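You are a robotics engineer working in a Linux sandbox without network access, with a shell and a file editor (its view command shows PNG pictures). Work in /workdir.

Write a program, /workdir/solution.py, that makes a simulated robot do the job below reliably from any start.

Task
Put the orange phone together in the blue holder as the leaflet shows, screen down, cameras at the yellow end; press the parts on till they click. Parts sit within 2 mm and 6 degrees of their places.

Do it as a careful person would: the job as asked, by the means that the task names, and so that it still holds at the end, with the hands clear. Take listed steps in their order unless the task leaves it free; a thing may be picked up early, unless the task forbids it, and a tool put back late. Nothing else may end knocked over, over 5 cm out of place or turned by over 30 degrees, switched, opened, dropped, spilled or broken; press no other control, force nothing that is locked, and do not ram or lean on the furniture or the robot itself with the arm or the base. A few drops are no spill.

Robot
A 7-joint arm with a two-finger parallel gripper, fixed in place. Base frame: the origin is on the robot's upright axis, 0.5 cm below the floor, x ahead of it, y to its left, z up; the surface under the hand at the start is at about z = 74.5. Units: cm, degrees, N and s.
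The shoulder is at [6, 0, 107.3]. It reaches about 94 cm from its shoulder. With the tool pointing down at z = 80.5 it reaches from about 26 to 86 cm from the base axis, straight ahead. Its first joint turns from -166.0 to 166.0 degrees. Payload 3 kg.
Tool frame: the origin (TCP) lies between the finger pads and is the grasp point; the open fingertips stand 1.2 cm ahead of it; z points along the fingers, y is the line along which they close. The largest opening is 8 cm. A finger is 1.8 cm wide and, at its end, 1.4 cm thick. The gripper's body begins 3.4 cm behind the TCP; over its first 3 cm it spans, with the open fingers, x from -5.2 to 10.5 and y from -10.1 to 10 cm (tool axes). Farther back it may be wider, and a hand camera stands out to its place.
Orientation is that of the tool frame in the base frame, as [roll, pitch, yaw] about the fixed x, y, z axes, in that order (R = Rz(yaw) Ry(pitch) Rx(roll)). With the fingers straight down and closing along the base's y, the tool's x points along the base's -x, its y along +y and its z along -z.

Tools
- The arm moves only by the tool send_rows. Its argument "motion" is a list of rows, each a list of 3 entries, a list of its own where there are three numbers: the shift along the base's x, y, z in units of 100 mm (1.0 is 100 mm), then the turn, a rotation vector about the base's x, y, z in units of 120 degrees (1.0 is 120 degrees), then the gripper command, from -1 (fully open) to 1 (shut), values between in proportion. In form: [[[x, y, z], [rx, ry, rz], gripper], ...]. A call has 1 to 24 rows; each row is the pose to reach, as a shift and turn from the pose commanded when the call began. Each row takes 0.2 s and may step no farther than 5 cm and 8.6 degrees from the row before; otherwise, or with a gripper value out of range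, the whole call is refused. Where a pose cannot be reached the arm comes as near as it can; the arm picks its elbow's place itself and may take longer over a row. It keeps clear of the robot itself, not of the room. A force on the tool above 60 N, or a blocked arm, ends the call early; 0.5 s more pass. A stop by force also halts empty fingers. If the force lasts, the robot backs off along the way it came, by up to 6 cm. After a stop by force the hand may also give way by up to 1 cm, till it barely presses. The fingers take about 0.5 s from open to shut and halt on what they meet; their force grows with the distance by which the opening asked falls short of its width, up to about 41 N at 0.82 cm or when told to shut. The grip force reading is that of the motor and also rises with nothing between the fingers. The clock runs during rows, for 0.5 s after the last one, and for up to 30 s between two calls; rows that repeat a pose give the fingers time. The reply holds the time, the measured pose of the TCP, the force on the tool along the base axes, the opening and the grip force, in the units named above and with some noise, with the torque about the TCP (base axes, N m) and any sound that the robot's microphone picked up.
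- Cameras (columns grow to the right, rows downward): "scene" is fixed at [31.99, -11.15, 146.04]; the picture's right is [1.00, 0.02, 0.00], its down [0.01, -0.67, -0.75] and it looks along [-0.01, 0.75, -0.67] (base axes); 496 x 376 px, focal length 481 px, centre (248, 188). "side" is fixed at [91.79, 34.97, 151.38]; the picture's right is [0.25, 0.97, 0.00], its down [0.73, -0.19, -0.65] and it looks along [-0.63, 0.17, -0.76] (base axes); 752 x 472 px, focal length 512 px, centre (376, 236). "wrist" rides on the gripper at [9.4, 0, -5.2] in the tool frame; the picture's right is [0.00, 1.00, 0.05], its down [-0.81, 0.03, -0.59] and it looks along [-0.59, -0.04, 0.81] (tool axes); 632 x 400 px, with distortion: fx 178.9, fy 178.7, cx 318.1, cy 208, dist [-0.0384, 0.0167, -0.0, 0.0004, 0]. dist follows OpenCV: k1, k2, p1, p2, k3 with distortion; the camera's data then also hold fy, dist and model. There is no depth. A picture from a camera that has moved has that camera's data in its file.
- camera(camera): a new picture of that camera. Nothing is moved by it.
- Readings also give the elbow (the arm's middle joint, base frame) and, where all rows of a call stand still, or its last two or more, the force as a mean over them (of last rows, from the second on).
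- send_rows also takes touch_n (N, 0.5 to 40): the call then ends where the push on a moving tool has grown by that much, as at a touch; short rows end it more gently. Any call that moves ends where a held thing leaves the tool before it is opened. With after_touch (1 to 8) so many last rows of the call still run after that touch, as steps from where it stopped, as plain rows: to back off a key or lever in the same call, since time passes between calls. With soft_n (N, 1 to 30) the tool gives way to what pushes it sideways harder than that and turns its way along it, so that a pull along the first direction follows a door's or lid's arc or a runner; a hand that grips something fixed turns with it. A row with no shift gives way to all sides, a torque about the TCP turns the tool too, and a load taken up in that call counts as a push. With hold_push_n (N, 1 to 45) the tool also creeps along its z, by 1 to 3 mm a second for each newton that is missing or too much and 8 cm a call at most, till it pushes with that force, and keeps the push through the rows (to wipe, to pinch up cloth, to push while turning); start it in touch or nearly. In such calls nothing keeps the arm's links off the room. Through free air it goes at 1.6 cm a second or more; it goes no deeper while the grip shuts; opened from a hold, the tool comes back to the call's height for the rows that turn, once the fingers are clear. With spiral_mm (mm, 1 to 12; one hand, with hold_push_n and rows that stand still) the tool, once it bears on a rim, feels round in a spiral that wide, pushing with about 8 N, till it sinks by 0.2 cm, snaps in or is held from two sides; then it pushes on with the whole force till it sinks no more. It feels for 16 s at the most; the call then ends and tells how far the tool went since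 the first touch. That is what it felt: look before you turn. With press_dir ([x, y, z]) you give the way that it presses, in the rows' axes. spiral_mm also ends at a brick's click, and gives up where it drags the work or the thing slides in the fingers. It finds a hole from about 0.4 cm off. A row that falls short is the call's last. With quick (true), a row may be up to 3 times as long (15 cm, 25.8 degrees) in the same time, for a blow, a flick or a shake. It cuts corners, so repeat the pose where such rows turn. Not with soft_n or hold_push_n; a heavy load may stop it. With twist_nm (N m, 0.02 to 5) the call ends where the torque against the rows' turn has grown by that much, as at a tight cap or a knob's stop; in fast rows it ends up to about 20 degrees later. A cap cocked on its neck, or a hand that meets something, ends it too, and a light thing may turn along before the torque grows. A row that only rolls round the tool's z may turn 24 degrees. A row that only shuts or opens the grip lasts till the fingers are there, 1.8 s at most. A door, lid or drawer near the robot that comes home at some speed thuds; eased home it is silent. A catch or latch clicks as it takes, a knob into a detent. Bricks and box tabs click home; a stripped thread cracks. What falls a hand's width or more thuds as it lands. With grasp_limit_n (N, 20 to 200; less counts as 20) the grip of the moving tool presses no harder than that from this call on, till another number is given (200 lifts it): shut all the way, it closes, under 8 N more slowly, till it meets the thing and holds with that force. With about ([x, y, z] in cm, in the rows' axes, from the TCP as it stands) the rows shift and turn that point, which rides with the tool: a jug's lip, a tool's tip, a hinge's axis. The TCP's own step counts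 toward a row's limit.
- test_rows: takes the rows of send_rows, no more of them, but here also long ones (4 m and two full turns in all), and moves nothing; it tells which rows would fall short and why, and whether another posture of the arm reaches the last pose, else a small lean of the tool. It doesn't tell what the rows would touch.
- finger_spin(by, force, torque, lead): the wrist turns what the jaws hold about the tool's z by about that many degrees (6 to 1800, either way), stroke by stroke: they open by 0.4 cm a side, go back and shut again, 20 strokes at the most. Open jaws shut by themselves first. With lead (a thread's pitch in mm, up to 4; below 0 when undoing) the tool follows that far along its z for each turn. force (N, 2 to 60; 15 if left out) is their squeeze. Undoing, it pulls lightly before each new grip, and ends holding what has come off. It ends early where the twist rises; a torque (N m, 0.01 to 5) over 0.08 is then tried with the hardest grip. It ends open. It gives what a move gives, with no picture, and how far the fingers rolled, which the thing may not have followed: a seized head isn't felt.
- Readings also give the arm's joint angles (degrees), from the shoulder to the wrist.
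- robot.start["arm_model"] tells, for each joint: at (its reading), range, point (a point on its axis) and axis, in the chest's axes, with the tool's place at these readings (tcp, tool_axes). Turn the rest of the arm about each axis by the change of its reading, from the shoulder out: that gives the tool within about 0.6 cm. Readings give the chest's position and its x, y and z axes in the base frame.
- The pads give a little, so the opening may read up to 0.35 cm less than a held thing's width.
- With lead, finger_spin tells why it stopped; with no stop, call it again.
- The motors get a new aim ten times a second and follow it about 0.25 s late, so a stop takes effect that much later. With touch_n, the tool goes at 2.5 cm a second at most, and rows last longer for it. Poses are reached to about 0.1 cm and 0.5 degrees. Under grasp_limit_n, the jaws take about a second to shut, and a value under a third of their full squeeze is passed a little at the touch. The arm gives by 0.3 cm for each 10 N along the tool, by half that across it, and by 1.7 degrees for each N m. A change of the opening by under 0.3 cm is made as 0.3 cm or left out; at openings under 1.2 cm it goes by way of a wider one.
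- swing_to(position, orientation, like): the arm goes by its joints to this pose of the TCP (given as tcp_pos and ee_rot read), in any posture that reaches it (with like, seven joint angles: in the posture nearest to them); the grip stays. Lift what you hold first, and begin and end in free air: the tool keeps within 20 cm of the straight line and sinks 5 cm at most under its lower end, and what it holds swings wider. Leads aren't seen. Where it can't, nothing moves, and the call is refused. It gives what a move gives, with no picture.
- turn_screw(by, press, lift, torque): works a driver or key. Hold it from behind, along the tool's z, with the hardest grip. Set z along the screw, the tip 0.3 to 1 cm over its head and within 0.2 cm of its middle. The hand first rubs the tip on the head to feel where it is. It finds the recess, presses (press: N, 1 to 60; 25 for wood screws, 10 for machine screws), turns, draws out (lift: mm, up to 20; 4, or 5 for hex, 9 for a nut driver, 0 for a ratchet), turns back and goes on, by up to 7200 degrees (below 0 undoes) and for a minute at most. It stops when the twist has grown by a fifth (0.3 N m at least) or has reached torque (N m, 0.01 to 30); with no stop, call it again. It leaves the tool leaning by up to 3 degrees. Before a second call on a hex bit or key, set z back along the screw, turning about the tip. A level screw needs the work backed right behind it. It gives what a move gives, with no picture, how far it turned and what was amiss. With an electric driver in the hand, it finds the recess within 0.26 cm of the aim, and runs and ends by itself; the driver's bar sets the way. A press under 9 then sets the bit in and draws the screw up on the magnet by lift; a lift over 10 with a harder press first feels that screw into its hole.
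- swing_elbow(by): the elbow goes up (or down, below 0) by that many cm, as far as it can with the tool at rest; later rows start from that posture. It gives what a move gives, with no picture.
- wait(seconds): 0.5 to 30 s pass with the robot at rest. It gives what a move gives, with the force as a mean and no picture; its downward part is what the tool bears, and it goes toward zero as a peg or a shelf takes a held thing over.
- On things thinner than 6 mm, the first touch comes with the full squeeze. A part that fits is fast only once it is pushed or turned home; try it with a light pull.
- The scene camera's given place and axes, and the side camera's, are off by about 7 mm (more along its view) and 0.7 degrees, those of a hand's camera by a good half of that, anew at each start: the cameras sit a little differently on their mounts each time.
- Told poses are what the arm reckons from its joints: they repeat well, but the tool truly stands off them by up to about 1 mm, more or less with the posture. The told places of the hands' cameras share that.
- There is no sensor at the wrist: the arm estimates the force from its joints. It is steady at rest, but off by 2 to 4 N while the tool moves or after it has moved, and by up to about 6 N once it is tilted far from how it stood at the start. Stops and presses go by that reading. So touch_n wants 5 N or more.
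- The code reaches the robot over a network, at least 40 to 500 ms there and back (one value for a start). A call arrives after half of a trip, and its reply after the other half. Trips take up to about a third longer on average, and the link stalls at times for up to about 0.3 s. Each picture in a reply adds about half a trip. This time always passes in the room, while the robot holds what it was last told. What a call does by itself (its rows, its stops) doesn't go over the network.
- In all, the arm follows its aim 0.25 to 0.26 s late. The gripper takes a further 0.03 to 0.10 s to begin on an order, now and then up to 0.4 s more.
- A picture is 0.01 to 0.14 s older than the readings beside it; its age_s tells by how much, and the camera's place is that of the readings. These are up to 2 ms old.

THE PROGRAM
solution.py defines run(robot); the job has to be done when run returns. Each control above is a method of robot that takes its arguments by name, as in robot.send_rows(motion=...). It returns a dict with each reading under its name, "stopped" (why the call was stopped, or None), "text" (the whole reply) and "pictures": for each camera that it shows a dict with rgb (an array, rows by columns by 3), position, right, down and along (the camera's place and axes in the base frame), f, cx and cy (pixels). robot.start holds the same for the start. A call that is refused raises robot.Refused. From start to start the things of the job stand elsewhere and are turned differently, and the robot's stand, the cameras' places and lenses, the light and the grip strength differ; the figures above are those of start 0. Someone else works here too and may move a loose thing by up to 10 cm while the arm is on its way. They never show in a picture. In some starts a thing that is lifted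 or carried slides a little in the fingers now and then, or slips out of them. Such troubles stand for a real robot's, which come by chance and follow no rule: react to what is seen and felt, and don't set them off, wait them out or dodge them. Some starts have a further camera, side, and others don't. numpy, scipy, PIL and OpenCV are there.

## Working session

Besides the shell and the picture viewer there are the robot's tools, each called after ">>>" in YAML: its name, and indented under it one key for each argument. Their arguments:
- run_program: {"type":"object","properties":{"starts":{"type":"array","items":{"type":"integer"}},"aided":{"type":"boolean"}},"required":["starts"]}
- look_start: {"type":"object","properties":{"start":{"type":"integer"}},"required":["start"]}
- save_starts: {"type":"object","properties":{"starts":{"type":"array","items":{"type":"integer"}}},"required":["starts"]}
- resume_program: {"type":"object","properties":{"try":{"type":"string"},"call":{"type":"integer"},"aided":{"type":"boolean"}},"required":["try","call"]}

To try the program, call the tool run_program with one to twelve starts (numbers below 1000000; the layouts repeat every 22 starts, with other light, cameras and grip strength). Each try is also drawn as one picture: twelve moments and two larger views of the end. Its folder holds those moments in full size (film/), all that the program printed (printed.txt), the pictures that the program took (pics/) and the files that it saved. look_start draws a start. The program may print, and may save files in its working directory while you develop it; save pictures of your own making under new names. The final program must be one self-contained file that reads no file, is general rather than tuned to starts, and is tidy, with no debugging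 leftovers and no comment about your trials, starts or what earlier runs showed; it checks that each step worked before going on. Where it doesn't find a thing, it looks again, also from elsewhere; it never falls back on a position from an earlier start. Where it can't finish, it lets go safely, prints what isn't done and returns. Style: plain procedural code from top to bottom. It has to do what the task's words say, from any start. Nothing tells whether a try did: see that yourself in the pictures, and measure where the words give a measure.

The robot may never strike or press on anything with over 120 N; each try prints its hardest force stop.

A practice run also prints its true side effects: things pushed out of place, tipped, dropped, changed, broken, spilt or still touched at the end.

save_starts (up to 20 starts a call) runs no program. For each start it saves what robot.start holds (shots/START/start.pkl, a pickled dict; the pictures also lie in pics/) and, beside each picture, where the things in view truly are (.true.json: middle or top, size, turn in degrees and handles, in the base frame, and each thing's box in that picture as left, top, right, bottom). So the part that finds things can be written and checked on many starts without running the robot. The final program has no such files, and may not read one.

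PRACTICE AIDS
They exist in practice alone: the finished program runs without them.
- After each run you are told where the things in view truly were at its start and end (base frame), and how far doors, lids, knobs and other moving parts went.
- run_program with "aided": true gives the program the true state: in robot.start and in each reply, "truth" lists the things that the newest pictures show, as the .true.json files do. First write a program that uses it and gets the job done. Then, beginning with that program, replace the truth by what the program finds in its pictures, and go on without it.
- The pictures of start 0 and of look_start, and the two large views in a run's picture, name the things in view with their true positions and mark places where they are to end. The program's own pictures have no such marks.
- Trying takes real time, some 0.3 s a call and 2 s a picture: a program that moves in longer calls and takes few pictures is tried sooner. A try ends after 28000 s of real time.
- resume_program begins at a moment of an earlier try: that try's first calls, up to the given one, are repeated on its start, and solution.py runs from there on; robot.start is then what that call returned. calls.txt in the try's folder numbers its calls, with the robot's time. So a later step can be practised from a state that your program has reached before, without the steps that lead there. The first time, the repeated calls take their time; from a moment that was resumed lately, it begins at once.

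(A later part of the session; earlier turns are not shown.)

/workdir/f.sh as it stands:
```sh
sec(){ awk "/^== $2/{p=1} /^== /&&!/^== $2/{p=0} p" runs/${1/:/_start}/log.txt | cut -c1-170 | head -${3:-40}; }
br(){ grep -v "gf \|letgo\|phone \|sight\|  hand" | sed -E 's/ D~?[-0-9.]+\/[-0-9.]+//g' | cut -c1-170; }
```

View /workdir/v/a.png

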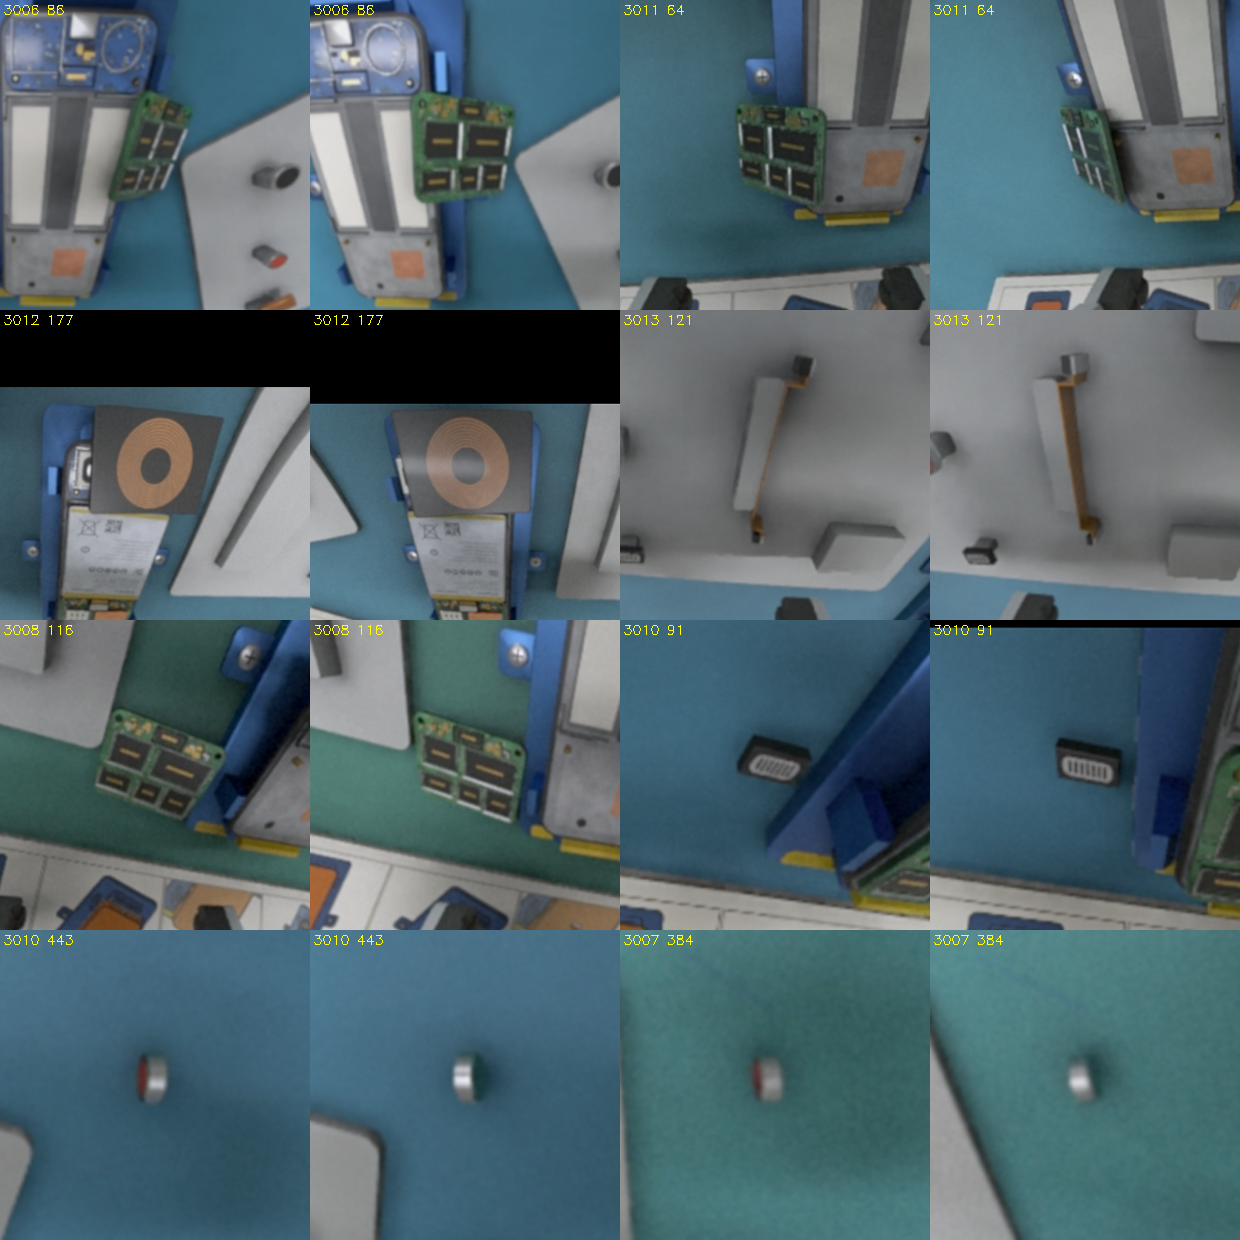

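```bash
cd /workdir && . ./f.sh; echo 3009; sec 065:3009 "charging coil" 400 | br | cut -c1-140 | head -22; echo 3007; sec 065:3007 "vibration" 900 | grep -v "gf \|letgo\|phone \|sight\|  hand" | grep -B1 "take\|SHOVE" | grep -v "^--" | cut -c1-165 | sed -n '1,30p'
```

```text
3009
== charging coil call 1336 t 2233.1
  loc 179  U1.63/1.09 U~1.63/1.09 (59.43 35.06 74.56) 80.4 tilt 0   T[59.4, 35.1] -100/0 z[74.6, 75.1]
  take 1349 off 0.1 -0.0 0.2 open 5.47/5.57 lean 0 wrist -43
  ** 1356 charging coil: DROP 31/34
  loc 181  U0.20/0.26 U~0.21/0.30 (66.99 8.76 76.70) -7.4 tilt 180 miss 5.6 -0.8 7.3 -88.6  T[67.0, 13.7] -98/37 z[73.0, 76.7]
  loc 185  U0.21/0.22 U~0.15/0.15 (69.65 -2.31 73.93) 64.6 tilt 180   T[67.0, 13.7] -98/37 z[73.0, 76.7]
  loc 189  U0.11/0.20 U~0.05/0.13 (64.98 24.47 74.95) -9.1 tilt 180   T[67.0, 13.7] -98/37 z[73.0, 76.7]
  loc 191  U0.19/0.20 U~0.18/0.15 (57.03 3.66 73.64) 65.4 tilt 177   T[67.0, 13.7] -98/37 z[73.0, 76.7]
    ! 1399 ['out of reach, approached as far as the arm can: row 5 (row 5'] (73.02 32.17 79.44) -154.7
  ** 1399 charging coil: the hand was stopped on its way
  loc 197  U0.17/0.28 U~0.21/0.30 (66.97 8.72 76.50) -8.4 tilt 180 miss 6.0 -1.1 5.3 -89.7  T[67.0, 13.7] -98/37 z[73.0, 76.7]
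  loc 201  U0.19/0.19 U~0.12/0.14 (69.41 -1.33 73.90) -24.3 tilt 180   T[67.0, 13.7] -98/37 z[73.0, 76.7]
  loc 205  U0.12/0.21 U~0.12/0.14 (64.96 24.48 74.97) -9.2 tilt 180   T[67.0, 13.7] -98/37 z[73.0, 76.7]
  loc 207  U0.19/0.19 U~0.19/0.17 (57.04 3.66 73.64) 65.4 tilt 177   T[67.0, 13.7] -98/37 z[73.0, 76.7]
    ! 1442 ['out of reach, approached as far as the arm can: row 5 (row 5'] (73.01 32.15 79.48) -154.6
  ** 1442 charging coil: the hand was stopped on its way
  loc 213  U0.17/0.26 U~0.14/0.26 (66.97 8.71 76.47) -8.4 tilt 180 miss 5.9 -1.0 5.0 -89.6  T[67.0, 13.7] -98/37 z[73.0, 76.7]
  loc 217  U0.19/0.21 U~0.26/0.22 (67.49 -2.52 74.04) -14.6 tilt 19   T[67.0, 13.7] -98/37 z[73.0, 76.7]
  loc 221  U0.05/0.17 U~0.05/0.12 (64.99 24.47 74.97) -9.3 tilt 180   T[67.0, 13.7] -98/37 z[73.0, 76.7]
  loc 223  U0.13/0.22 U~0.21/0.20 (57.05 3.68 73.63) 65.4 tilt 177   T[67.0, 13.7] -98/37 z[73.0, 76.7]
    ! 1485 ['out of reach, approached as far as the arm can: row 5 (row 5'] (72.99 32.15 79.52) -154.8
  ** 1485 charging coil: the hand was stopped on its way
3007
  loc 246  U-0.00/0.15 D0.61/0.59 x0.33/0.29 y0.33/0.29 U~-0.06/0.10 D~0.63/0.61 (63.26 39.52 74.15) 3.0 tilt 180   T[63.2, 39.6] 151/180 z[73.7, 74.2]
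  take 1737 off 0.1 -0.4 18.3 open 1.53/1.24 lean 27 wrist 13
  loc 250  U0.26/0.31 D0.57/0.55 x0.36/0.31 y0.33/0.30 U~0.29/0.32 D~0.63/0.61 (63.30 39.55 74.06) 0.0 tilt 180   T[63.2, 39.6] 151/180 z[73.7, 74.2]
  take 1772 off 1.7 -1.5 1.9 open 1.08/1.24 lean 27 wrist -50
  loc 279  U0.46/0.43 D0.63/0.61 x0.22/0.19 y0.27/0.24 U~0.52/0.48 D~0.59/0.57 (59.97 34.91 74.05) 8.0 tilt 180   T[54.6, 48.1] 162/180 z[73.7, 74.2]
  take 1887 off 0.1 0.1 19.2 open 1.62/1.24 lean 27 wrist 20
  loc 282  U0.51/0.47 D0.65/0.62 x0.25/0.23 y0.26/0.23 U~0.56/0.51 D~0.63/0.61 (59.91 34.92 74.10) 10.8 tilt 180   T[54.6, 48.2] 163/180 z[73.7, 74.2]
  take 1921 off -0.0 -0.4 18.4 open 1.62/1.24 lean 27 wrist 53
  loc 286  U0.45/0.44 D0.24/0.21 x0.17/0.19 y0.15/0.17 U~0.51/0.48 D~0.63/0.61 (59.85 34.86 73.73) -1.1 tilt 170   T[54.6, 48.2] 163/180 z[73.7, 74.2]
  take 1960 off -0.4 0.6 12.1 open 1.62/1.24 lean 32 wrist 145
  loc 317  U0.16/0.23 D0.64/0.61 x0.24/0.21 y0.24/0.22 U~0.02/0.12 D~0.64/0.62 (54.69 48.11 74.11) 0.0 tilt 180   T[54.6, 48.2] 162/180 z[73.7, 74.2]
  SHOVE 2090 (54.69 48.11 74.11) 0.0 -> (56.69 48.11 74.11) 0.0  1/0:14.7 1/-0:-18.5 2/1:-28.8 1/0:-25.0 1/1:-26.8 1/1:-27.1 1/1:15.5
  loc 380  U0.04/0.16 D0.65/0.63 x0.25/0.22 y0.21/0.18 U~0.24/0.33 D~0.63/0.61 (56.22 48.16 74.05) 0.0 tilt 180   T[56.1, 48.2] 168/180 z[73.7, 74.2]
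  take 2347 off 1.7 0.6 1.0 open 1.05/1.24 lean 27 wrist 61
  loc 413  U0.45/0.43 D0.37/0.35 x0.28/0.25 y0.27/0.22 U~0.53/0.50 D~0.66/0.63 (59.89 34.87 74.02) -4.0 tilt 170   T[33.1, 50.0] -115/90 z[73.0, 74.5]
  take 2481 off 0.1 0.5 19.5 open 1.59/1.24 lean 31 wrist 23
  loc 417  U0.46/0.44 D0.63/0.61 x0.43/0.36 y0.36/0.34 U~0.53/0.50 D~0.58/0.56 (60.04 34.98 74.09) 5.2 tilt 180   T[33.1, 50.0] -115/90 z[73.0, 74.5]
  take 2517 off -0.4 0.3 18.2 open 1.62/1.24 lean 27 wrist 62
  loc 463  U0.73/0.62 D0.24/0.22 x0.33/0.31 y0.34/0.32 U~0.71/0.56 D~0.25/0.22 (46.69 85.52 74.09) -0.0 tilt 0   T[33.1, 50.0] -115/90 z[73.0, 74.5]
  SHOVE 2683 (46.69 85.52 74.09) -0.0 -> (46.69 85.52 74.09) -0.0 
  loc 525  U0.55/0.52 D0.56/0.54 x0.26/0.23 y-0.04/-0.02 U~0.43/0.44 D~0.63/0.61 (16.76 71.67 75.45) -0.0 tilt 180   T[33.1, 50.0] -115/90 z[73.0, 74.5]
  take 2920 off 0.9 0.6 1.3 open 0.00/1.24 lean 15 wrist 174
  loc 529  U0.55/0.49 D0.56/0.53 x0.30/0.28 y0.16/0.07 U~0.56/0.51 D~0.64/0.61 (16.74 71.69 75.43) -0.0 tilt 180   T[33.1, 50.0] -115/90 z[73.0, 74.5]
  SHOVE 2950 (16.74 71.69 75.43) -0.0 -> (16.75 77.69 75.43) -0.0  1/0:15.6 1/1:-5.6 3/0:-13.9 2/1:-10.4 1/1:-12.2 0/1:-12.4 1/1:-12.3 -0/1:15.3
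  loc 537  U0.56/0.52 D0.60/0.57 x0.43/0.40 y0.10/0.05 U~0.55/0.52 D~0.68/0.65 (16.74 71.69 75.47) -0.0 tilt 180   T[33.1, 50.0] -115/90 z[73.0, 74.5]
  take 2990 off 0.9 0.2 0.9 open 0.00/1.24 lean 27 wrist 9
  loc 541  U0.53/0.50 D0.57/0.54 x0.40/0.40 y0.39/0.39 U~0.59/0.50 D~0.63/0.61 (16.69 71.74 75.47) 0.0 tilt 180   T[33.1, 50.0] -115/90 z[73.0, 74.5]
  take 3026 off 1.0 0.2 0.9 open 0.00/1.24 lean 18 wrist 159
  loc 545  U0.49/0.46 D0.55/0.53 x-0.03/-0.05 y-0.03/-0.06 U~0.41/0.42 D~0.63/0.60 (16.61 71.75 75.42) -0.0 tilt 180   T[33.1, 50.0] -115/90 z[73.0, 74.5]
  take 3062 off 1.3 0.7 1.4 open 0.00/1.24 lean 27 wrist 39
```

```bash
cd /workdir && . ./f.sh; echo 3009; sec 065:3009 "back shell" 400 | br | cut -c1-140 | head -4; echo 3008; sec 065:3008 "main board" 900 | grep "take\|SHOVE\| ! " | cut -c1-150 | sed -n '2,14p'; grep " ! .*force" runs/065_start30{07,08,10}/log.txt | cut -c1-170; echo 3010;  sec 065:3010 "earpiece" 900 | grep "take\|SHOVE\| ! " | cut -c1-140 | sed -n '2,14p'; echo 3012; sec 065:3012 "charging coil" 900 | br | cut -c1-150 | sed -n '4,10p'; echo 3014; sec 065:3014 "vibration" 900 | grep -v "gf \|letgo\|phone \|sight\|  hand" | cut -c1-160 | sed -n '4,10p'
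```

```text
3009
== back shell call 2615 t 4168.0
    ! 2620 ['out of reach, approached as far as the arm can: row 17 (row '] (68.13 36.63 81.62) -69.9
  ** 2620 back shell: the hand was stopped on its way
    ! 2625 ['out of reach, approached as far as the arm can: row 17 (row '] (68.17 36.73 81.61) -68.9
3008
  take 344 off -3.0 -0.9 1.7 open 2.99/4.13 lean 8 wrist -103
  take 373 off 0.3 0.1 11.9 open 4.50/4.13 lean 11 wrist -105
  take 401 off 0.5 -0.2 14.2 open 4.50/4.13 lean 12 wrist -106
  SHOVE 419 (43.67 60.49 74.02) -47.9 -> (45.16 61.82 74.02) -47.9  -1/1:41.5 -1/-1:-6.3 2/-1:-22.4 -2/-1:-19.6 0/-2:-19.1 -1/-0:42.0
  take 443 off -0.2 0.6 13.7 open 4.48/4.13 lean 12 wrist -106
  take 471 off -0.6 -0.6 11.2 open 4.48/4.13 lean 11 wrist -105
  take 499 off 1.5 -0.4 13.7 open 4.48/4.13 lean 13 wrist -107
  SHOVE 517 (43.70 60.56 74.03) -48.1 -> (45.20 61.88 74.03) -48.1  -0/1:41.8 0/-0:-7.0 3/-0:-22.4 -1/-1:-20.2 -0/-0:-20.3 -1/-1:41.8
  take 541 off -0.3 0.5 16.0 open 4.50/4.13 lean 13 wrist -107
  take 569 off -0.5 0.0 11.6 open 4.50/4.13 lean 13 wrist -106
  take 597 off 0.3 1.0 17.7 open 4.50/4.13 lean 14 wrist -105
  SHOVE 615 (43.78 60.60 74.03) -47.5 -> (45.26 61.95 74.03) -47.5  -1/1:46.1 0/-0:-2.9 -2/-2:-18.9 -1/-0:-14.0 -1/-2:-14.3 -0/-0:45.7
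  take 639 off 0.6 -0.2 13.9 open 4.48/4.13 lean 14 wrist -106
runs/065_start3007/log.txt:    ! 4084 ['stopped in row 1: the force on the tool passed its limit at '] (52.00 66.97 74.67) -150.7
runs/065_start3010/log.txt:    ! 3876 ['stopped in row 1: the force on the tool passed its limit at '] (23.24 55.45 75.65) 57.7
3010
  take 555 off 0.0 -0.4 30.5 open 1.90/1.55 lean 21 wrist -12
  take 584 off -0.3 -0.1 21.0 open 2.08/1.76 lean 27 wrist 123
  take 616 off -0.1 -0.3 20.3 open 2.14/1.81 lean 26 wrist 138
  SHOVE 635 (34.27 65.68 73.84) -35.5 -> (34.27 65.68 73.84) -35.5  1/-1:15.6 3/-1:-4.0 3/-1:-4.1 0/1:15.2
  take 655 off -0.9 -0.5 30.1 open 1.86/1.55 lean 21 wrist -12
  take 684 off 0.2 -1.2 18.8 open 2.21/1.81 lean 26 wrist 138
  take 716 off 0.5 -0.1 18.1 open 1.95/1.58 lean 30 wrist 108
  SHOVE 734 (34.28 65.70 73.84) -35.5 -> (34.28 65.70 73.84) -35.5  1/-1:15.3 3/-2:-4.2 2/-3:-4.1 2/-1:15.2
  take 754 off -0.3 0.6 31.3 open 1.86/1.55 lean 22 wrist -12
  take 783 off -0.5 -0.5 20.7 open 2.16/1.81 lean 26 wrist 138
  take 815 off -0.3 -0.5 19.0 open 1.92/1.58 lean 30 wrist 108
  SHOVE 833 (34.25 65.71 73.84) -35.4 -> (34.25 65.71 73.84) -35.4  -0/-1:15.9 3/-1:-4.0 5/-1:-4.0 0/-1:15.5
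  take 853 off 0.1 0.3 31.1 open 1.86/1.55 lean 22 wrist -12
3012
  ** 1493 charging coil: DROP 35/38
  loc 178  U0.19/0.29 U~0.42/0.37 (27.65 71.44 76.50) -138.3 tilt 30   T[21.5, 62.2] 147/9 z[76.6, 78.2]
  loc 183  U0.04/0.12 U~0.05/0.14 (11.22 66.61 76.06) 55.6 tilt 180   T[21.5, 62.2] 147/9 z[76.6, 78.2]
  loc 186  U0.15/0.26 U~0.15/0.27 (14.51 71.40 76.10) 55.3 tilt 180   T[21.5, 62.2] 147/9 z[76.6, 78.2]
  loc 191  U0.20/0.19 U~0.25/0.22 (34.00 54.20 75.84) 79.2 tilt 32   T[21.5, 62.2] 147/9 z[76.6, 78.2]
  loc 193  U0.17/0.22 U~0.16/0.15 (7.44 79.81 75.73) 55.4 tilt 180   T[21.5, 62.2] 147/9 z[76.6, 78.2]
  loc 195  U0.14/0.17 U~0.25/0.22 (34.35 54.57 75.32) -17.2 tilt 23   T[21.5, 62.2] 147/9 z[76.6, 78.2]
3014
  ** 1177 vibration motor: DROP 2/60
  loc 143  U-0.04/0.07 D0.07/0.05 x0.30/0.28 y0.32/0.29 U~-0.09/0.01 D~0.04/0.01 (57.34 31.44 75.52) 110.9 tilt 90   T[57.1, 35.3] -69/0 z[76.0, 76.5]
  loc 145  U1.59/1.13 D-0.05/-0.08 x0.12/0.09 y0.18/0.16 (57.08 35.35 76.07) 5.2 tilt 0   T[57.1, 35.3] -69/0 z[76.0, 76.5]
  take 1196 off -0.2 0.1 0.3 open 1.14/1.28 lean 0 wrist 1
  ** 1202 vibration motor: DROP 2/60
  loc 147  U0.01/0.11 D0.09/0.07 x0.30/0.27 y0.30/0.28 U~-0.10/-0.00 D~0.07/0.05 (58.40 31.96 75.16) 110.9 tilt 90   T[58.4, 34.3] -162/180 z[75.1, 75.6]
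  loc 149  U-0.13/0.13 D0.07/0.05 x0.06/0.03 y0.12/0.10 U~-0.09/0.12 D~0.18/0.15 (49.55 38.71 76.48) -1.1 tilt 161   T[58.4, 34.3] -162/180 z[75.1, 75.6]
```

```bash
cd /workdir && sh mk.sh && wc -l src/*.py && cat mk.sh && cat src/2_parts.py src/3_geom.py
```

```text
  130 src/1_head.py
   76 src/2_parts.py
   60 src/3_geom.py
  461 src/4_vision.py
  227 src/5_motion.py
  139 src/6_setup.py
  766 src/7_work.py
 1859 total
cat src/[1-9]*.py > core.py; cat core.py devlog.py > solution.py; python -m pyflakes core.py 2>/dev/null; python -c "import core"

# ---------------------------------------------------------------------------
# How they go together
# ---------------------------------------------------------------------------
# The parts in the order of the leaflet, at nominal size.
#   seat     its place in the phone
#   period   the turn after which it is the same again
#   grip     y and z of the fingertips on it; they always close across the phone
#   lift     how far above the seat it is let go, where neighbours are under the fingers
#   presses  x, y and z of the spots at which it is pressed home, and the opening for that
#   catch    whether it clicks; the others just lie in their seats

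Part = namedtuple("Part", "seat period grip lift presses catch", defaults=(True,))

PARTS = {
    "screen frame": Part((0, 0, 0), 360, (-0.6, 0), 0, [(0, -0.6, 0.4, 0)], False),
    "charge board": Part((0, -5.35, 0.4), 360, (0, 0), 0.14, [(0, 0, 0.34, 1.5)]),
    "main board": Part((0, 4.25, 0.4), 360, (-1.0, 0), 0, [(0, 0, 0.38, 0)]),
    "flex strip": Part((0, -1.1, 0.4), 180, (3.5, 0.42), 0,
                       [(0, -3.6, 0.7, 0), (0, 3.6, 0.7, 0)], False),
    "earpiece": Part((1.68, 5.47, 0.64), 180, (0, 0.12), 0, [(0, 0, 0.46, 0)]),
    "memory module": Part((1.415, 3.75, 0.64), 180, (0.1, 0.1), 0, [(0, 0.1, 0.4, 0)]),
    "heat spreader": Part((-1.11, 3.75, 0.64), 180, (0.1, 0.03), 0.4, [(0, 0.1, 0.33, 0)]),
    "large camera": Part((-1.72, 5.47, 0.64), 90, (0.1, 0.13), 0, [(-0.1, 0, 0.6, 0)]),
    "small camera": Part((-0.15, 5.47, 0.64), 90, (0.1, 0.16), 0.47, [(0.4, 0, 0.6, 0)]),
    "loudspeaker": Part((1.56, -5.63, 0.64), 180, (-0.4, 0.2), 0.17, [(0.3, -0.15, 0.52, 0)]),
    "vibration motor": Part((-1.525, -5.62, 0.64), 1, (-0.4, 0.16), 0.21, [(-0.35, -0.2, 0.45, 0)]),
    "battery": Part((0, -1.1, 0.5), 360, (0, 0.08), 0,        # the strip's plugs come first
                    [(0, -3.65, 0.63, 0), (0, 3.65, 0.63, 0), (0, 0, 0.56, 0)]),
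    "charging coil": Part((0, -1.1, 0.75), 180, (0, 0.04), 0, [(0, 0, 0.44, 0)]),
    "back shell": Part((0, 0, 0.3), 360, (-0.6, 0.2), 0, [(0, 0, 1.15, 0)]),
    "fingerprint reader": Part((0, 2.53, 1.33), 1, (0, 0.12), 0, [(0, 0, 0.42, 0)]),
    "lens cover": Part((-0.97, 5.52, 1.33), 180, (0, 0.12), 0, [(0, 0, 0.44, 0)]),
}

# The ways in which a part can lie, each as the turn that takes it there.
UPRIGHT, UPSIDE_DOWN = FLAT_WAYS = (0, 0, 0), (180, 0, 0)
WAYS_UP = (*FLAT_WAYS, (90, 0, 0), (0, 90, 0), (-90, 0, 0), (0, -90, 0))

# ---------------------------------------------------------------------------
# The robot and the workplace
# ---------------------------------------------------------------------------

TIP = 1.2                   # the fingertips stand this far ahead of the tool's origin
FINGER_HALF_WIDTH = 0.9
FULL_OPENING = 8.0
SHUT = -1.0                 # the width for which the fingers, with the room they leave, are shut
FINGER_STEPS = ((-0.1, 1.5, 1.3), (0, 2.5, -0.4), (0, 5, -1.4))    # from y, to y, as far as z
LONGEST_FOCUS = 210         # in pixels

HAND_CORNERS = np.array([(x, side * y, z) for side in (-1, 1) for x, y, z in (
    (0.9, 5.4, TIP), (-0.9, 5.4, TIP), (2.2, 10.1, -3.4), (-2.2, 10.1, -3.4),
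    (-5.2, 3, -3.4), (11.5, 2.5, -3.4), (13.5, 2.5, -6))])
HAND_BODY = np.array([*product(range(-2, 3), range(-10, 11), [-3.2]),
                      *product((-5.4, -4.2, -3), range(-2, 3), [-4.1]),
                      *product(range(3, 13), range(-2, 3), [-4.9]),
                      *product([-6], range(-4, 5), range(-28, -11))])
HAND_LENGTH, WRIST_OFFSET = 21.0, 8.8
ARM_SPAN = (30, 71.0)       # from shoulder to wrist, short of fully bent and fully stretched
WRIST_RANGE = (-112, 202)
ROLLING_LEAN = 27           # as far as the hand can lean toward its camera over the table
LEAFLET_HALF_WIDTH = 27
SURE = 0.6                  # the confidence from which a close look counts as having found a part
PLAIN_DOUBT = 0.15          # taken off it for the plain faces, which other things resemble
TRUE_ENOUGH, NEAR_ENOUGH_TO_NUDGE = (0.16, 3.5), (0.6, 15)      # shift and turn from the seat
FIRM_PUSH, LIGHT_PUSH = 48, 28
CAUGHT = 25                 # the pull at which a rising hand counts as caught
TABLE_HEIGHT = 74.3         # roughly; the true height is felt
PAD_ABOVE_TABLE = 2.24      # the holder's pad
POSTS_ABOVE_TABLE = 1.55    # the posts on which the parts are laid out

NOT_FOUND = "it was not found"


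class Trouble(Exception):
    """A step did not work."""


# ---------------------------------------------------------------------------
# Geometry
# ---------------------------------------------------------------------------

def make_pose(position=(0, 0, 0), turn=(0, 0, 0)):
    """The pose at this position, turned by this rotation vector."""
    pose = np.eye(4)
    pose[:3, :3] = Rotation.from_rotvec(np.radians(turn)).as_matrix()
    pose[:3, 3] = position
    return pose


def level_pose(position, yaw=0):
    return make_pose(position, (0, 0, yaw))


def raised(pose, height):
    return make_pose((0, 0, height)) @ pose


def apply(pose, points):
    return np.asarray(points, float) @ pose[:3, :3].T + pose[:3, 3]


def relative(base, pose):
    return np.linalg.inv(base) @ pose


def distance(pose, other):
    return np.linalg.norm(pose[:3, 3] - other[:3, 3])


def turn_between(start, end):
    return np.degrees(Rotation.from_matrix(end[:3, :3] @ start[:3, :3].T).as_rotvec())


def yaw_of(pose):
    return np.degrees(np.arctan2(pose[1, 0], pose[0, 0]))


def tilt_of(pose):
    return np.degrees(np.arccos(min(1, abs(pose[2, 2]))))


def wrap(angle, period=360):
    return (angle + period / 2) % period - period / 2


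def direction(yaw):
    return np.array([np.cos(np.radians(yaw)), np.sin(np.radians(yaw)), 0])


def unit(vectors):
    return vectors / (np.linalg.norm(vectors, axis=-1, keepdims=True) + 1e-9)


def first(items):
    return items[0]
```

```bash
cd /workdir && cat src/5_motion.py src/6_setup.py
```

```text
# ---------------------------------------------------------------------------
# Moving the hand
# ---------------------------------------------------------------------------

def tool_pose(reading):
    pose = make_pose(reading["tcp_pos"])
    pose[:3, :3] = Rotation.from_euler("xyz", reading["ee_rot"], degrees=True).as_matrix()
    return pose


def hand_pose(position, heading, lean=(0, 0, 0)):
    """The fingers point down and the camera looks toward heading; then the hand leans."""
    return make_pose(position, lean) @ level_pose((0, 0, 0), heading) @ np.diag([-1, 1, -1, 1])


def heading_and_lean(pose):
    lean = unit(np.cross((0, 0, -1), pose[:3, 2])) * tilt_of(pose)
    return yaw_of(make_pose(turn=-lean) @ pose) + 180, lean


def bearing(job, position):
    offset = position - job.shoulder
    return np.degrees(np.arctan2(offset[..., 1], offset[..., 0]))


def wrist_turn(job, pose):
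    """The hand's heading, counted from the way that the arm points."""
    middle = np.mean(WRIST_RANGE)
    return wrap(heading_and_lean(pose)[0] - bearing(job, pose[:3, 3]) - middle) + middle


def outward_lean(job, position, angle):
    return direction(bearing(job, position) - 90) * angle


def leaflet_gap(job, pose):
    """How far the hand stays from the leaflet; for one pose or an array of them."""
    if job.leaflet is None:
        return np.inf
    local = relative(job.leaflet, pose)
    x, _, z = np.moveaxis(local[..., :3, :3] @ HAND_CORNERS.T + local[..., :3, 3:], -2, 0)
    return np.maximum(z, np.abs(x) - LEAFLET_HALF_WIDTH).min(-1)


def stretch(job, pose):
    """The distance from the shoulder to the wrist; for one pose or an array of them."""
    axis = pose[..., :3, 2]
    flange = pose[..., :3, 3] - HAND_LENGTH * axis - job.shoulder
    across = np.linalg.norm(np.cross(flange, axis), axis=-1)
    return np.hypot((flange * axis).sum(-1), across - WRIST_OFFSET)


def overreach(job, pose):
    """By how much a pose is too far for the arm or too near; for one pose or an array of them.

    The wrist bends back only so far, so a hand that leans outward can't come as near.
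    """
    outward = (unit((pose[..., :3, 3] - job.shoulder)[..., :2]) * pose[..., :2, 2]).sum(-1)
    span, least = stretch(job, pose), np.maximum(ARM_SPAN[0], 9 + np.degrees(np.arcsin(outward)))
    return np.maximum(span - ARM_SPAN[1], least - span)


def can_reach(job, pose):
    return (overreach(job, pose) < 0 and leaflet_gap(job, pose) > 1.0
            and WRIST_RANGE[0] < wrist_turn(job, pose) < WRIST_RANGE[1])


def path(job, start, end, step):
    """Poses from start to end, a row apart; the wrist turns the way that it has room for."""
    (heading, lean), (last_heading, last_lean) = heading_and_lean(start), heading_and_lean(end)
    shift, tip = end[:3, 3] - start[:3, 3], last_lean - lean
    turn = (wrist_turn(job, end) - wrist_turn(job, start)
            + wrap(bearing(job, end[:3, 3]) - bearing(job, start[:3, 3])))
    count = int(max(np.linalg.norm(shift) / step, (abs(turn) + np.linalg.norm(tip)) / 7.5)) + 1
    return [hand_pose(start[:3, 3] + share * shift, heading + share * turn, lean + share * tip)
            for share in np.arange(1, count + 1) / count]


def listen(job, reply):
    """Count the catches that click shut, and those that pop open again."""
    clicks = reply["text"].count("snap") + reply["text"].count("click")
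    job.clicks += clicks
    job.catches += clicks - reply["text"].count("pop")
    return reply


def send(job, steps, **options):
    """Run rows, each given as (shift, turn) from the present aim."""
    grip = 1 - 2 * min(job.opening / FULL_OPENING, 1)
    rows = [[list(np.divide(shift, 10)), list(np.divide(turn, 120)), grip] for shift, turn in steps]
    job.reading = job.robot.send_rows(motion=rows, **options)
    job.pose = tool_pose(job.reading)
    listen(job, job.reading)
    held = job.holding
    if held and not 0.97 * held.least - 0.32 < job.reading["opening"] < 1.01 * held.width + 0.2:
        job.holding = None
        raise Trouble("it is not in the fingers")


def follow(job, poses, **options):
    """Go through these poses, a row for each. False if something stopped the hand."""
    for start in range(0, len(poses), 20):
        send(job, [(pose[:3, 3] - job.pose[:3, 3], turn_between(job.pose, pose))
                   for pose in path(job, job.pose, poses[start], 4) + poses[start + 1:start + 20]],
             **options)
        if job.reading["stopped"] or "out of reach" in job.reading["text"]:
            return False
    return True


def move(job, target, step=3.0, rest=0, **options):
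    """Go straight to a pose. False if something stopped the hand."""
    return follow(job, path(job, job.pose, target, step) + [target] * rest, **options)


def settle(job, target, tolerance=(0.03, 0.03, 0.06)):
    """Take out the error that the friction in the joints leaves after a move."""
    for _ in range(4):
        if (np.all(np.abs(target[:3, 3] - job.pose[:3, 3]) < tolerance)
                or not move(job, target, rest=1)):
            return


def shift(job, *shifts):
    """Shift the aim by each of these in turn, all counted from where it is now."""
    send(job, [(step, np.zeros(3)) for step in shifts])


def set_opening(job, opening):
    job.opening = opening
    shift(job, np.zeros(3), np.zeros(3))


def above_parts(job, pose):
    """The pose, raised if need be until the hand clears everything on the table."""
    return raised(pose, max(0, job.clear_height - apply(pose, HAND_CORNERS)[:, 2].min()))


def draw_up(job, height=0):
    """Raise the hand until it clears all that is on the table. Caught fingers are shut first."""
    target = above_parts(job, raised(job.pose, height))
    for attempt in range(4):
        if distance(job.pose, target) < 0.3 or move(job, target, step=0.5, touch_n=CAUGHT):
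            return
        if attempt:
            set_opening(job, 0)
    raise Trouble("the fingers are caught")


def travel(job, target, opening):
    """Go to above a pose at a height that clears the parts, and round the leaflet if need be."""
    draw_up(job)
    start, end, job.opening = job.pose, above_parts(job, target), opening
    needed = min(leaflet_gap(job, start), leaflet_gap(job, end), 2.0) - 0.2
    stops = [start, end]
    for detour in (4, 8, 14, 20):
        if all(leaflet_gap(job, pose) > needed and stretch(job, pose) < ARM_SPAN[1] + 0.3
               for a, b in zip(stops, stops[1:]) for pose in path(job, a, b, 2.0)):
            break
        stops = [start, *(make_pose(-detour * direction(bearing(job, pose[:3, 3]))) @ pose
                          for pose in (start, end)), end]
    for stop in stops[1:]:
        if not np.allclose(stop[:3], job.pose[:3], rtol=0, atol=(0.02, 0.02, 0.02, 0.3)):
            if not move(job, stop, rest=1):
                raise Trouble("the hand was stopped on its way")


def downward(job):
    """The way to aim for a straight push down, as the loaded arm gives way outward."""
    return -0.3 * direction(bearing(job, job.pose[:3, 3])) - (0, 0, 1)


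def feel_down(job, target):
    """Go down to a pose, or until the hand touches something. True at a touch."""
    return not move(job, target, step=0.15, touch_n=7)


def hide_hand(view, pose, opening):
    """Mark the fingertips, the links that carry them and the hand's body as in the way."""
    for side, (inner, outer, front) in product((-1, 1), FINGER_STEPS):
        hide_box(view, pose, (-1, side * (opening / 2 + inner), -4),
                 (1, side * (opening / 2 + outer), front))
    hide_box(view, pose, (-3, -12, -9), (3, 12, -3.2))


def take_view(job):
    """A picture of the wrist camera; shrunk if its lens is long, so that pixels count alike."""
    picture = listen(job, job.robot.camera(camera="wrist"))["pictures"]["wrist"]
    view = make_view(picture, job.correction, min(1, LONGEST_FOCUS / picture["f"]))
    view.image *= job.white_balance
    hide_hand(view, job.pose, job.reading["opening"])
    return view


def viewpoint(job, point, heading, back, height, aside):
    """The hand pose that has the camera behind, above and beside a point; None if out of reach."""
    offset = aside * direction(heading + 90) - back * direction(heading) + (0, 0, height)
    for angle in range(0, 41, 4):
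        pose = hand_pose((0, 0, 0), heading, outward_lean(job, point, angle))
        swing = outward_lean(job, point, max(angle / 2, angle - job.view_to_spare))
        pose[:3, 3] = apply(make_pose(point, swing), offset) - pose[:3, :3] @ job.camera
        pose = above_parts(job, pose)
        if can_reach(job, pose):
            return pose
    return None


def look_at(job, point, heading, back, height, asides=(0,)):
    """Take views of a point, from as near to the wanted heading as the arm can."""
    for further, turn in product((0, 4, 8), sorted(range(-165, 181, 15), key=abs)):
        poses = [viewpoint(job, point, heading + turn, back + further, height + further, aside)
                 for aside in asides]
        if all(pose is not None for pose in poses):
            views = []
            for pose in poses:
                travel(job, pose, FULL_OPENING)
                views.append(take_view(job))
            return views
    return []


def look_closely(job, point, heading, radius):
    """Two views from the left and the right that show everything within radius of a point."""
    aside = 2.8 + 0.15 * radius
    return look_at(job, point, heading, 2.5 + 0.85 * radius, 8 + 0.5 * radius, (-aside, aside))


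# ---------------------------------------------------------------------------
# Getting to know the workplace
# ---------------------------------------------------------------------------

def begin(robot):
    """The record of all that is known about the job."""
    start = robot.start
    pose, picture = tool_pose(start), start["pictures"]["wrist"]
    camera = relative(pose, camera_pose(picture))
    half_view = np.degrees(np.arctan(picture["cy"] / picture["f"]))
    return SimpleNamespace(
        robot=robot, reading=start, pose=pose, opening=FULL_OPENING, holding=None,
        shoulder=np.add(start["chest position"], start["arm_model"]["point"][0]),
        camera=camera[:3, 3], view_to_spare=max(half_view - tilt_of(camera) + 4, 0),
        spacings=min(picture["f"] / 15, 12) * np.array([1, 0.7]),
        correction=np.eye(4), white_balance=np.ones(3, np.float32), scale=1.0,
        table=TABLE_HEIGHT, clear_height=TABLE_HEIGHT + 8, leaflet=None, holder=None, phone=None,
        places={}, posts={}, mounted=[], failed_grips=[], shoves=[], clicks=0, catches=0)


def find_holder(job):
    """Find the holder in the fixed cameras' pictures, then face it and find it again."""
    middle = job.shoulder + (40, 35, TABLE_HEIGHT + PAD_ABOVE_TABLE - job.shoulder[2])
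    _, guess = max((search(make_view(picture, np.eye(4)), "holder", 1, level_pose(middle), 50)
                    for picture in job.robot.start["pictures"].values()), key=first)
    for turn in (0, -25, 25, -50, 50):
        heading = np.clip(bearing(job, guess[:3, 3]) + turn, -30, 85)
        lookout = hand_pose(job.shoulder + 50 * direction(heading) - (0, 0, 5), heading)
        job.reading = job.robot.swing_to(
            position=list(lookout[:3, 3]), like=[heading, 0, 0, 130, 0, 50, 0],
            orientation=list(Rotation.from_matrix(lookout[:3, :3]).as_euler("xyz", degrees=True)))
        job.pose = tool_pose(job.reading)
        ahead = np.append((job.shoulder + 65 * direction(heading))[:2], middle[2])
        score, job.holder = search(take_view(job), "holder", 1, level_pose(ahead), 30)
        if score > 0.45:
            return
    raise Trouble("the holder was not found")


def find_leaflet(job):
    """Find the plane of the leaflet, which stands behind the holder, and the colour of white."""
    heading = yaw_of(job.holder) + 90
    views = look_at(job, job.holder[:3, 3], heading, 10, 22, (-7, 0, 7))
    if not views:
        raise Trouble("the holder is out of reach")
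    pixels = np.concatenate([view.image[view.clear > 0] for view in views])
    paleness = pixels.min(1)
    job.white_balance = 170 / np.median(pixels[paleness >= np.percentile(paleness, 92)], 0)
    _, job.holder = search(views[1], "holder", 1, job.holder, 6)
    points = np.concatenate([stereo_points(*pair) for pair in zip(views, views[1:])])
    points = apply(np.linalg.inv(job.holder), points)
    points = points[(points[:, 1] > 8) & (points[:, 2] > 1)]
    most, leaflet = 12, make_pose((0, 10, 0), (60, 0, 0))
    for yaw, slope in product(range(-45, 46), range(52, 76)):
        plane = level_pose((0, 0, 0), yaw) @ make_pose(turn=(slope, 0, 0))
        local = points @ plane[:3, :3]
        near = np.abs(local[:, 2, None] - local[:, 2]) < 0.4
        if near.sum(1).max(initial=0) > most:
            local = local[near[near.sum(1).argmax()]]
            most, leaflet = len(local), plane @ make_pose((local.min(0) + local.max(0)) / 2)
    foot = -(leaflet[2, 3] + PAD_ABOVE_TABLE) / leaflet[2, 1]
    job.leaflet = job.holder @ leaflet @ make_pose((0, foot, 0.8))


def feel_holder(job):
    """Measure the height of the holder's pad with the fingertips."""
    pose = fingertip_pose(job, apply(job.holder, (0, -2, 0)), yaw_of(job.holder))
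    travel(job, pose, 0)
    for _ in range(4):
        feel_down(job, raised(pose, -3))
        height = job.pose[2, 3] - pose[2, 3]
        sunk = push(job, 8)
        if sunk < 0.2:
            job.holder = raised(job.holder, height - sunk)
            job.clear_height = job.holder[2, 3] + 2.7
            return
    raise Trouble("the holder was not felt")


def calibrate(job, name, guess):
    """Measure the camera's error and the kit's scale on a thing of known height; give its pose."""
    heading, views = yaw_of(guess) + 90, []
    for extra in (0, 2):
        for turn, back, height, aside in ((0, 8, 9, -3), (0, 8, 16, 4), (-85, 4, 11, 0),
                                          (-85, 10, 10, 0), (85, 4, 11, 0), (85, 10, 10, 0)):
            views += look_at(job, apply(guess, (0, -1, 0)), heading + turn,
                             back + extra, height + extra, (aside,))
        share, scale, pose, correction = fit_camera(views, name, job.scale, guess)
        if share > 0.5:
            job.scale, job.correction = scale, correction
            job.table = job.holder[2, 3] - scale * PAD_ABOVE_TABLE
            job.camera = relative(job.pose, views[-1].pose)[:3, 3]
            return pose
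    raise Trouble(f"the camera could not be checked on the {name}")


def table_spots(job, height, spacing):
    """Points at this height all over the table, row by row."""
    z = job.scale * (height - PAD_ABOVE_TABLE)
    return apply(job.holder, [(x * (-1) ** row, y, z)
                              for row, y in enumerate(np.arange(spacing / 2 - 23, 12, spacing))
                              for x in np.arange(-36, 40, spacing)])


def covers(job, name, pose, point):
    """Whether a point is within the outline of a thing."""
    edge = DRAWINGS[name][0]
    x, y, _ = np.abs(apply(np.linalg.inv(pose), point))
    return x < job.scale * edge.width / 2 + 0.7 and y < job.scale * edge.length / 2 + 0.7


def known_tops(job, name):
    """The middles of the posts, of the holder's stops and of the other loose parts."""
    stops = [(stop.x, stop.y, stop.z) for stop in HOLDER_STOPS]
    return ([pose[:3, 3] for pose in job.posts.values()]
            + list(apply(job.holder, job.scale * np.array(stops)))
            + [apply(pose, face_of(drawing)) for pose, drawing in other_parts(job, name)])


def sightings(job, spot, spacing, wanted, known=()):
    """Look round a spot and give the best match (confidence, name, pose) for each part and way up.

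    The nearer together the spots are, the nearer the camera goes.
    """
    found = []
    for view in look_at(job, spot, yaw_of(job.holder) + 90, 0.75 * spacing, 1.33 * spacing):
        size = job.scale * np.array([3.6, 7.6, 0])
        hide_box(view, job.holder, -size - (0, 0, 1.5), size + (0, 0, 0.5))
        hide_box(view, job.leaflet, (-LEAFLET_HALF_WIDTH, 1, -1), (LEAFLET_HALF_WIDTH, 10, -1))
        rule_out(view, known)
        for name, way in wanted:
            score, pose = search(view, name, job.scale, level_pose(spot), 0.85 * spacing, way)
            share, pose = fit([view], drawing_of(name, way), job.scale, pose,
                              (0.3, 0.3, 0.1, 1, 1, 6))
            found.append(((2 * score + share) / 3 - PLAIN_DOUBT * (way != UPRIGHT), name,
                          pose @ lying(name, way, job.scale)[0]))
    return found
```

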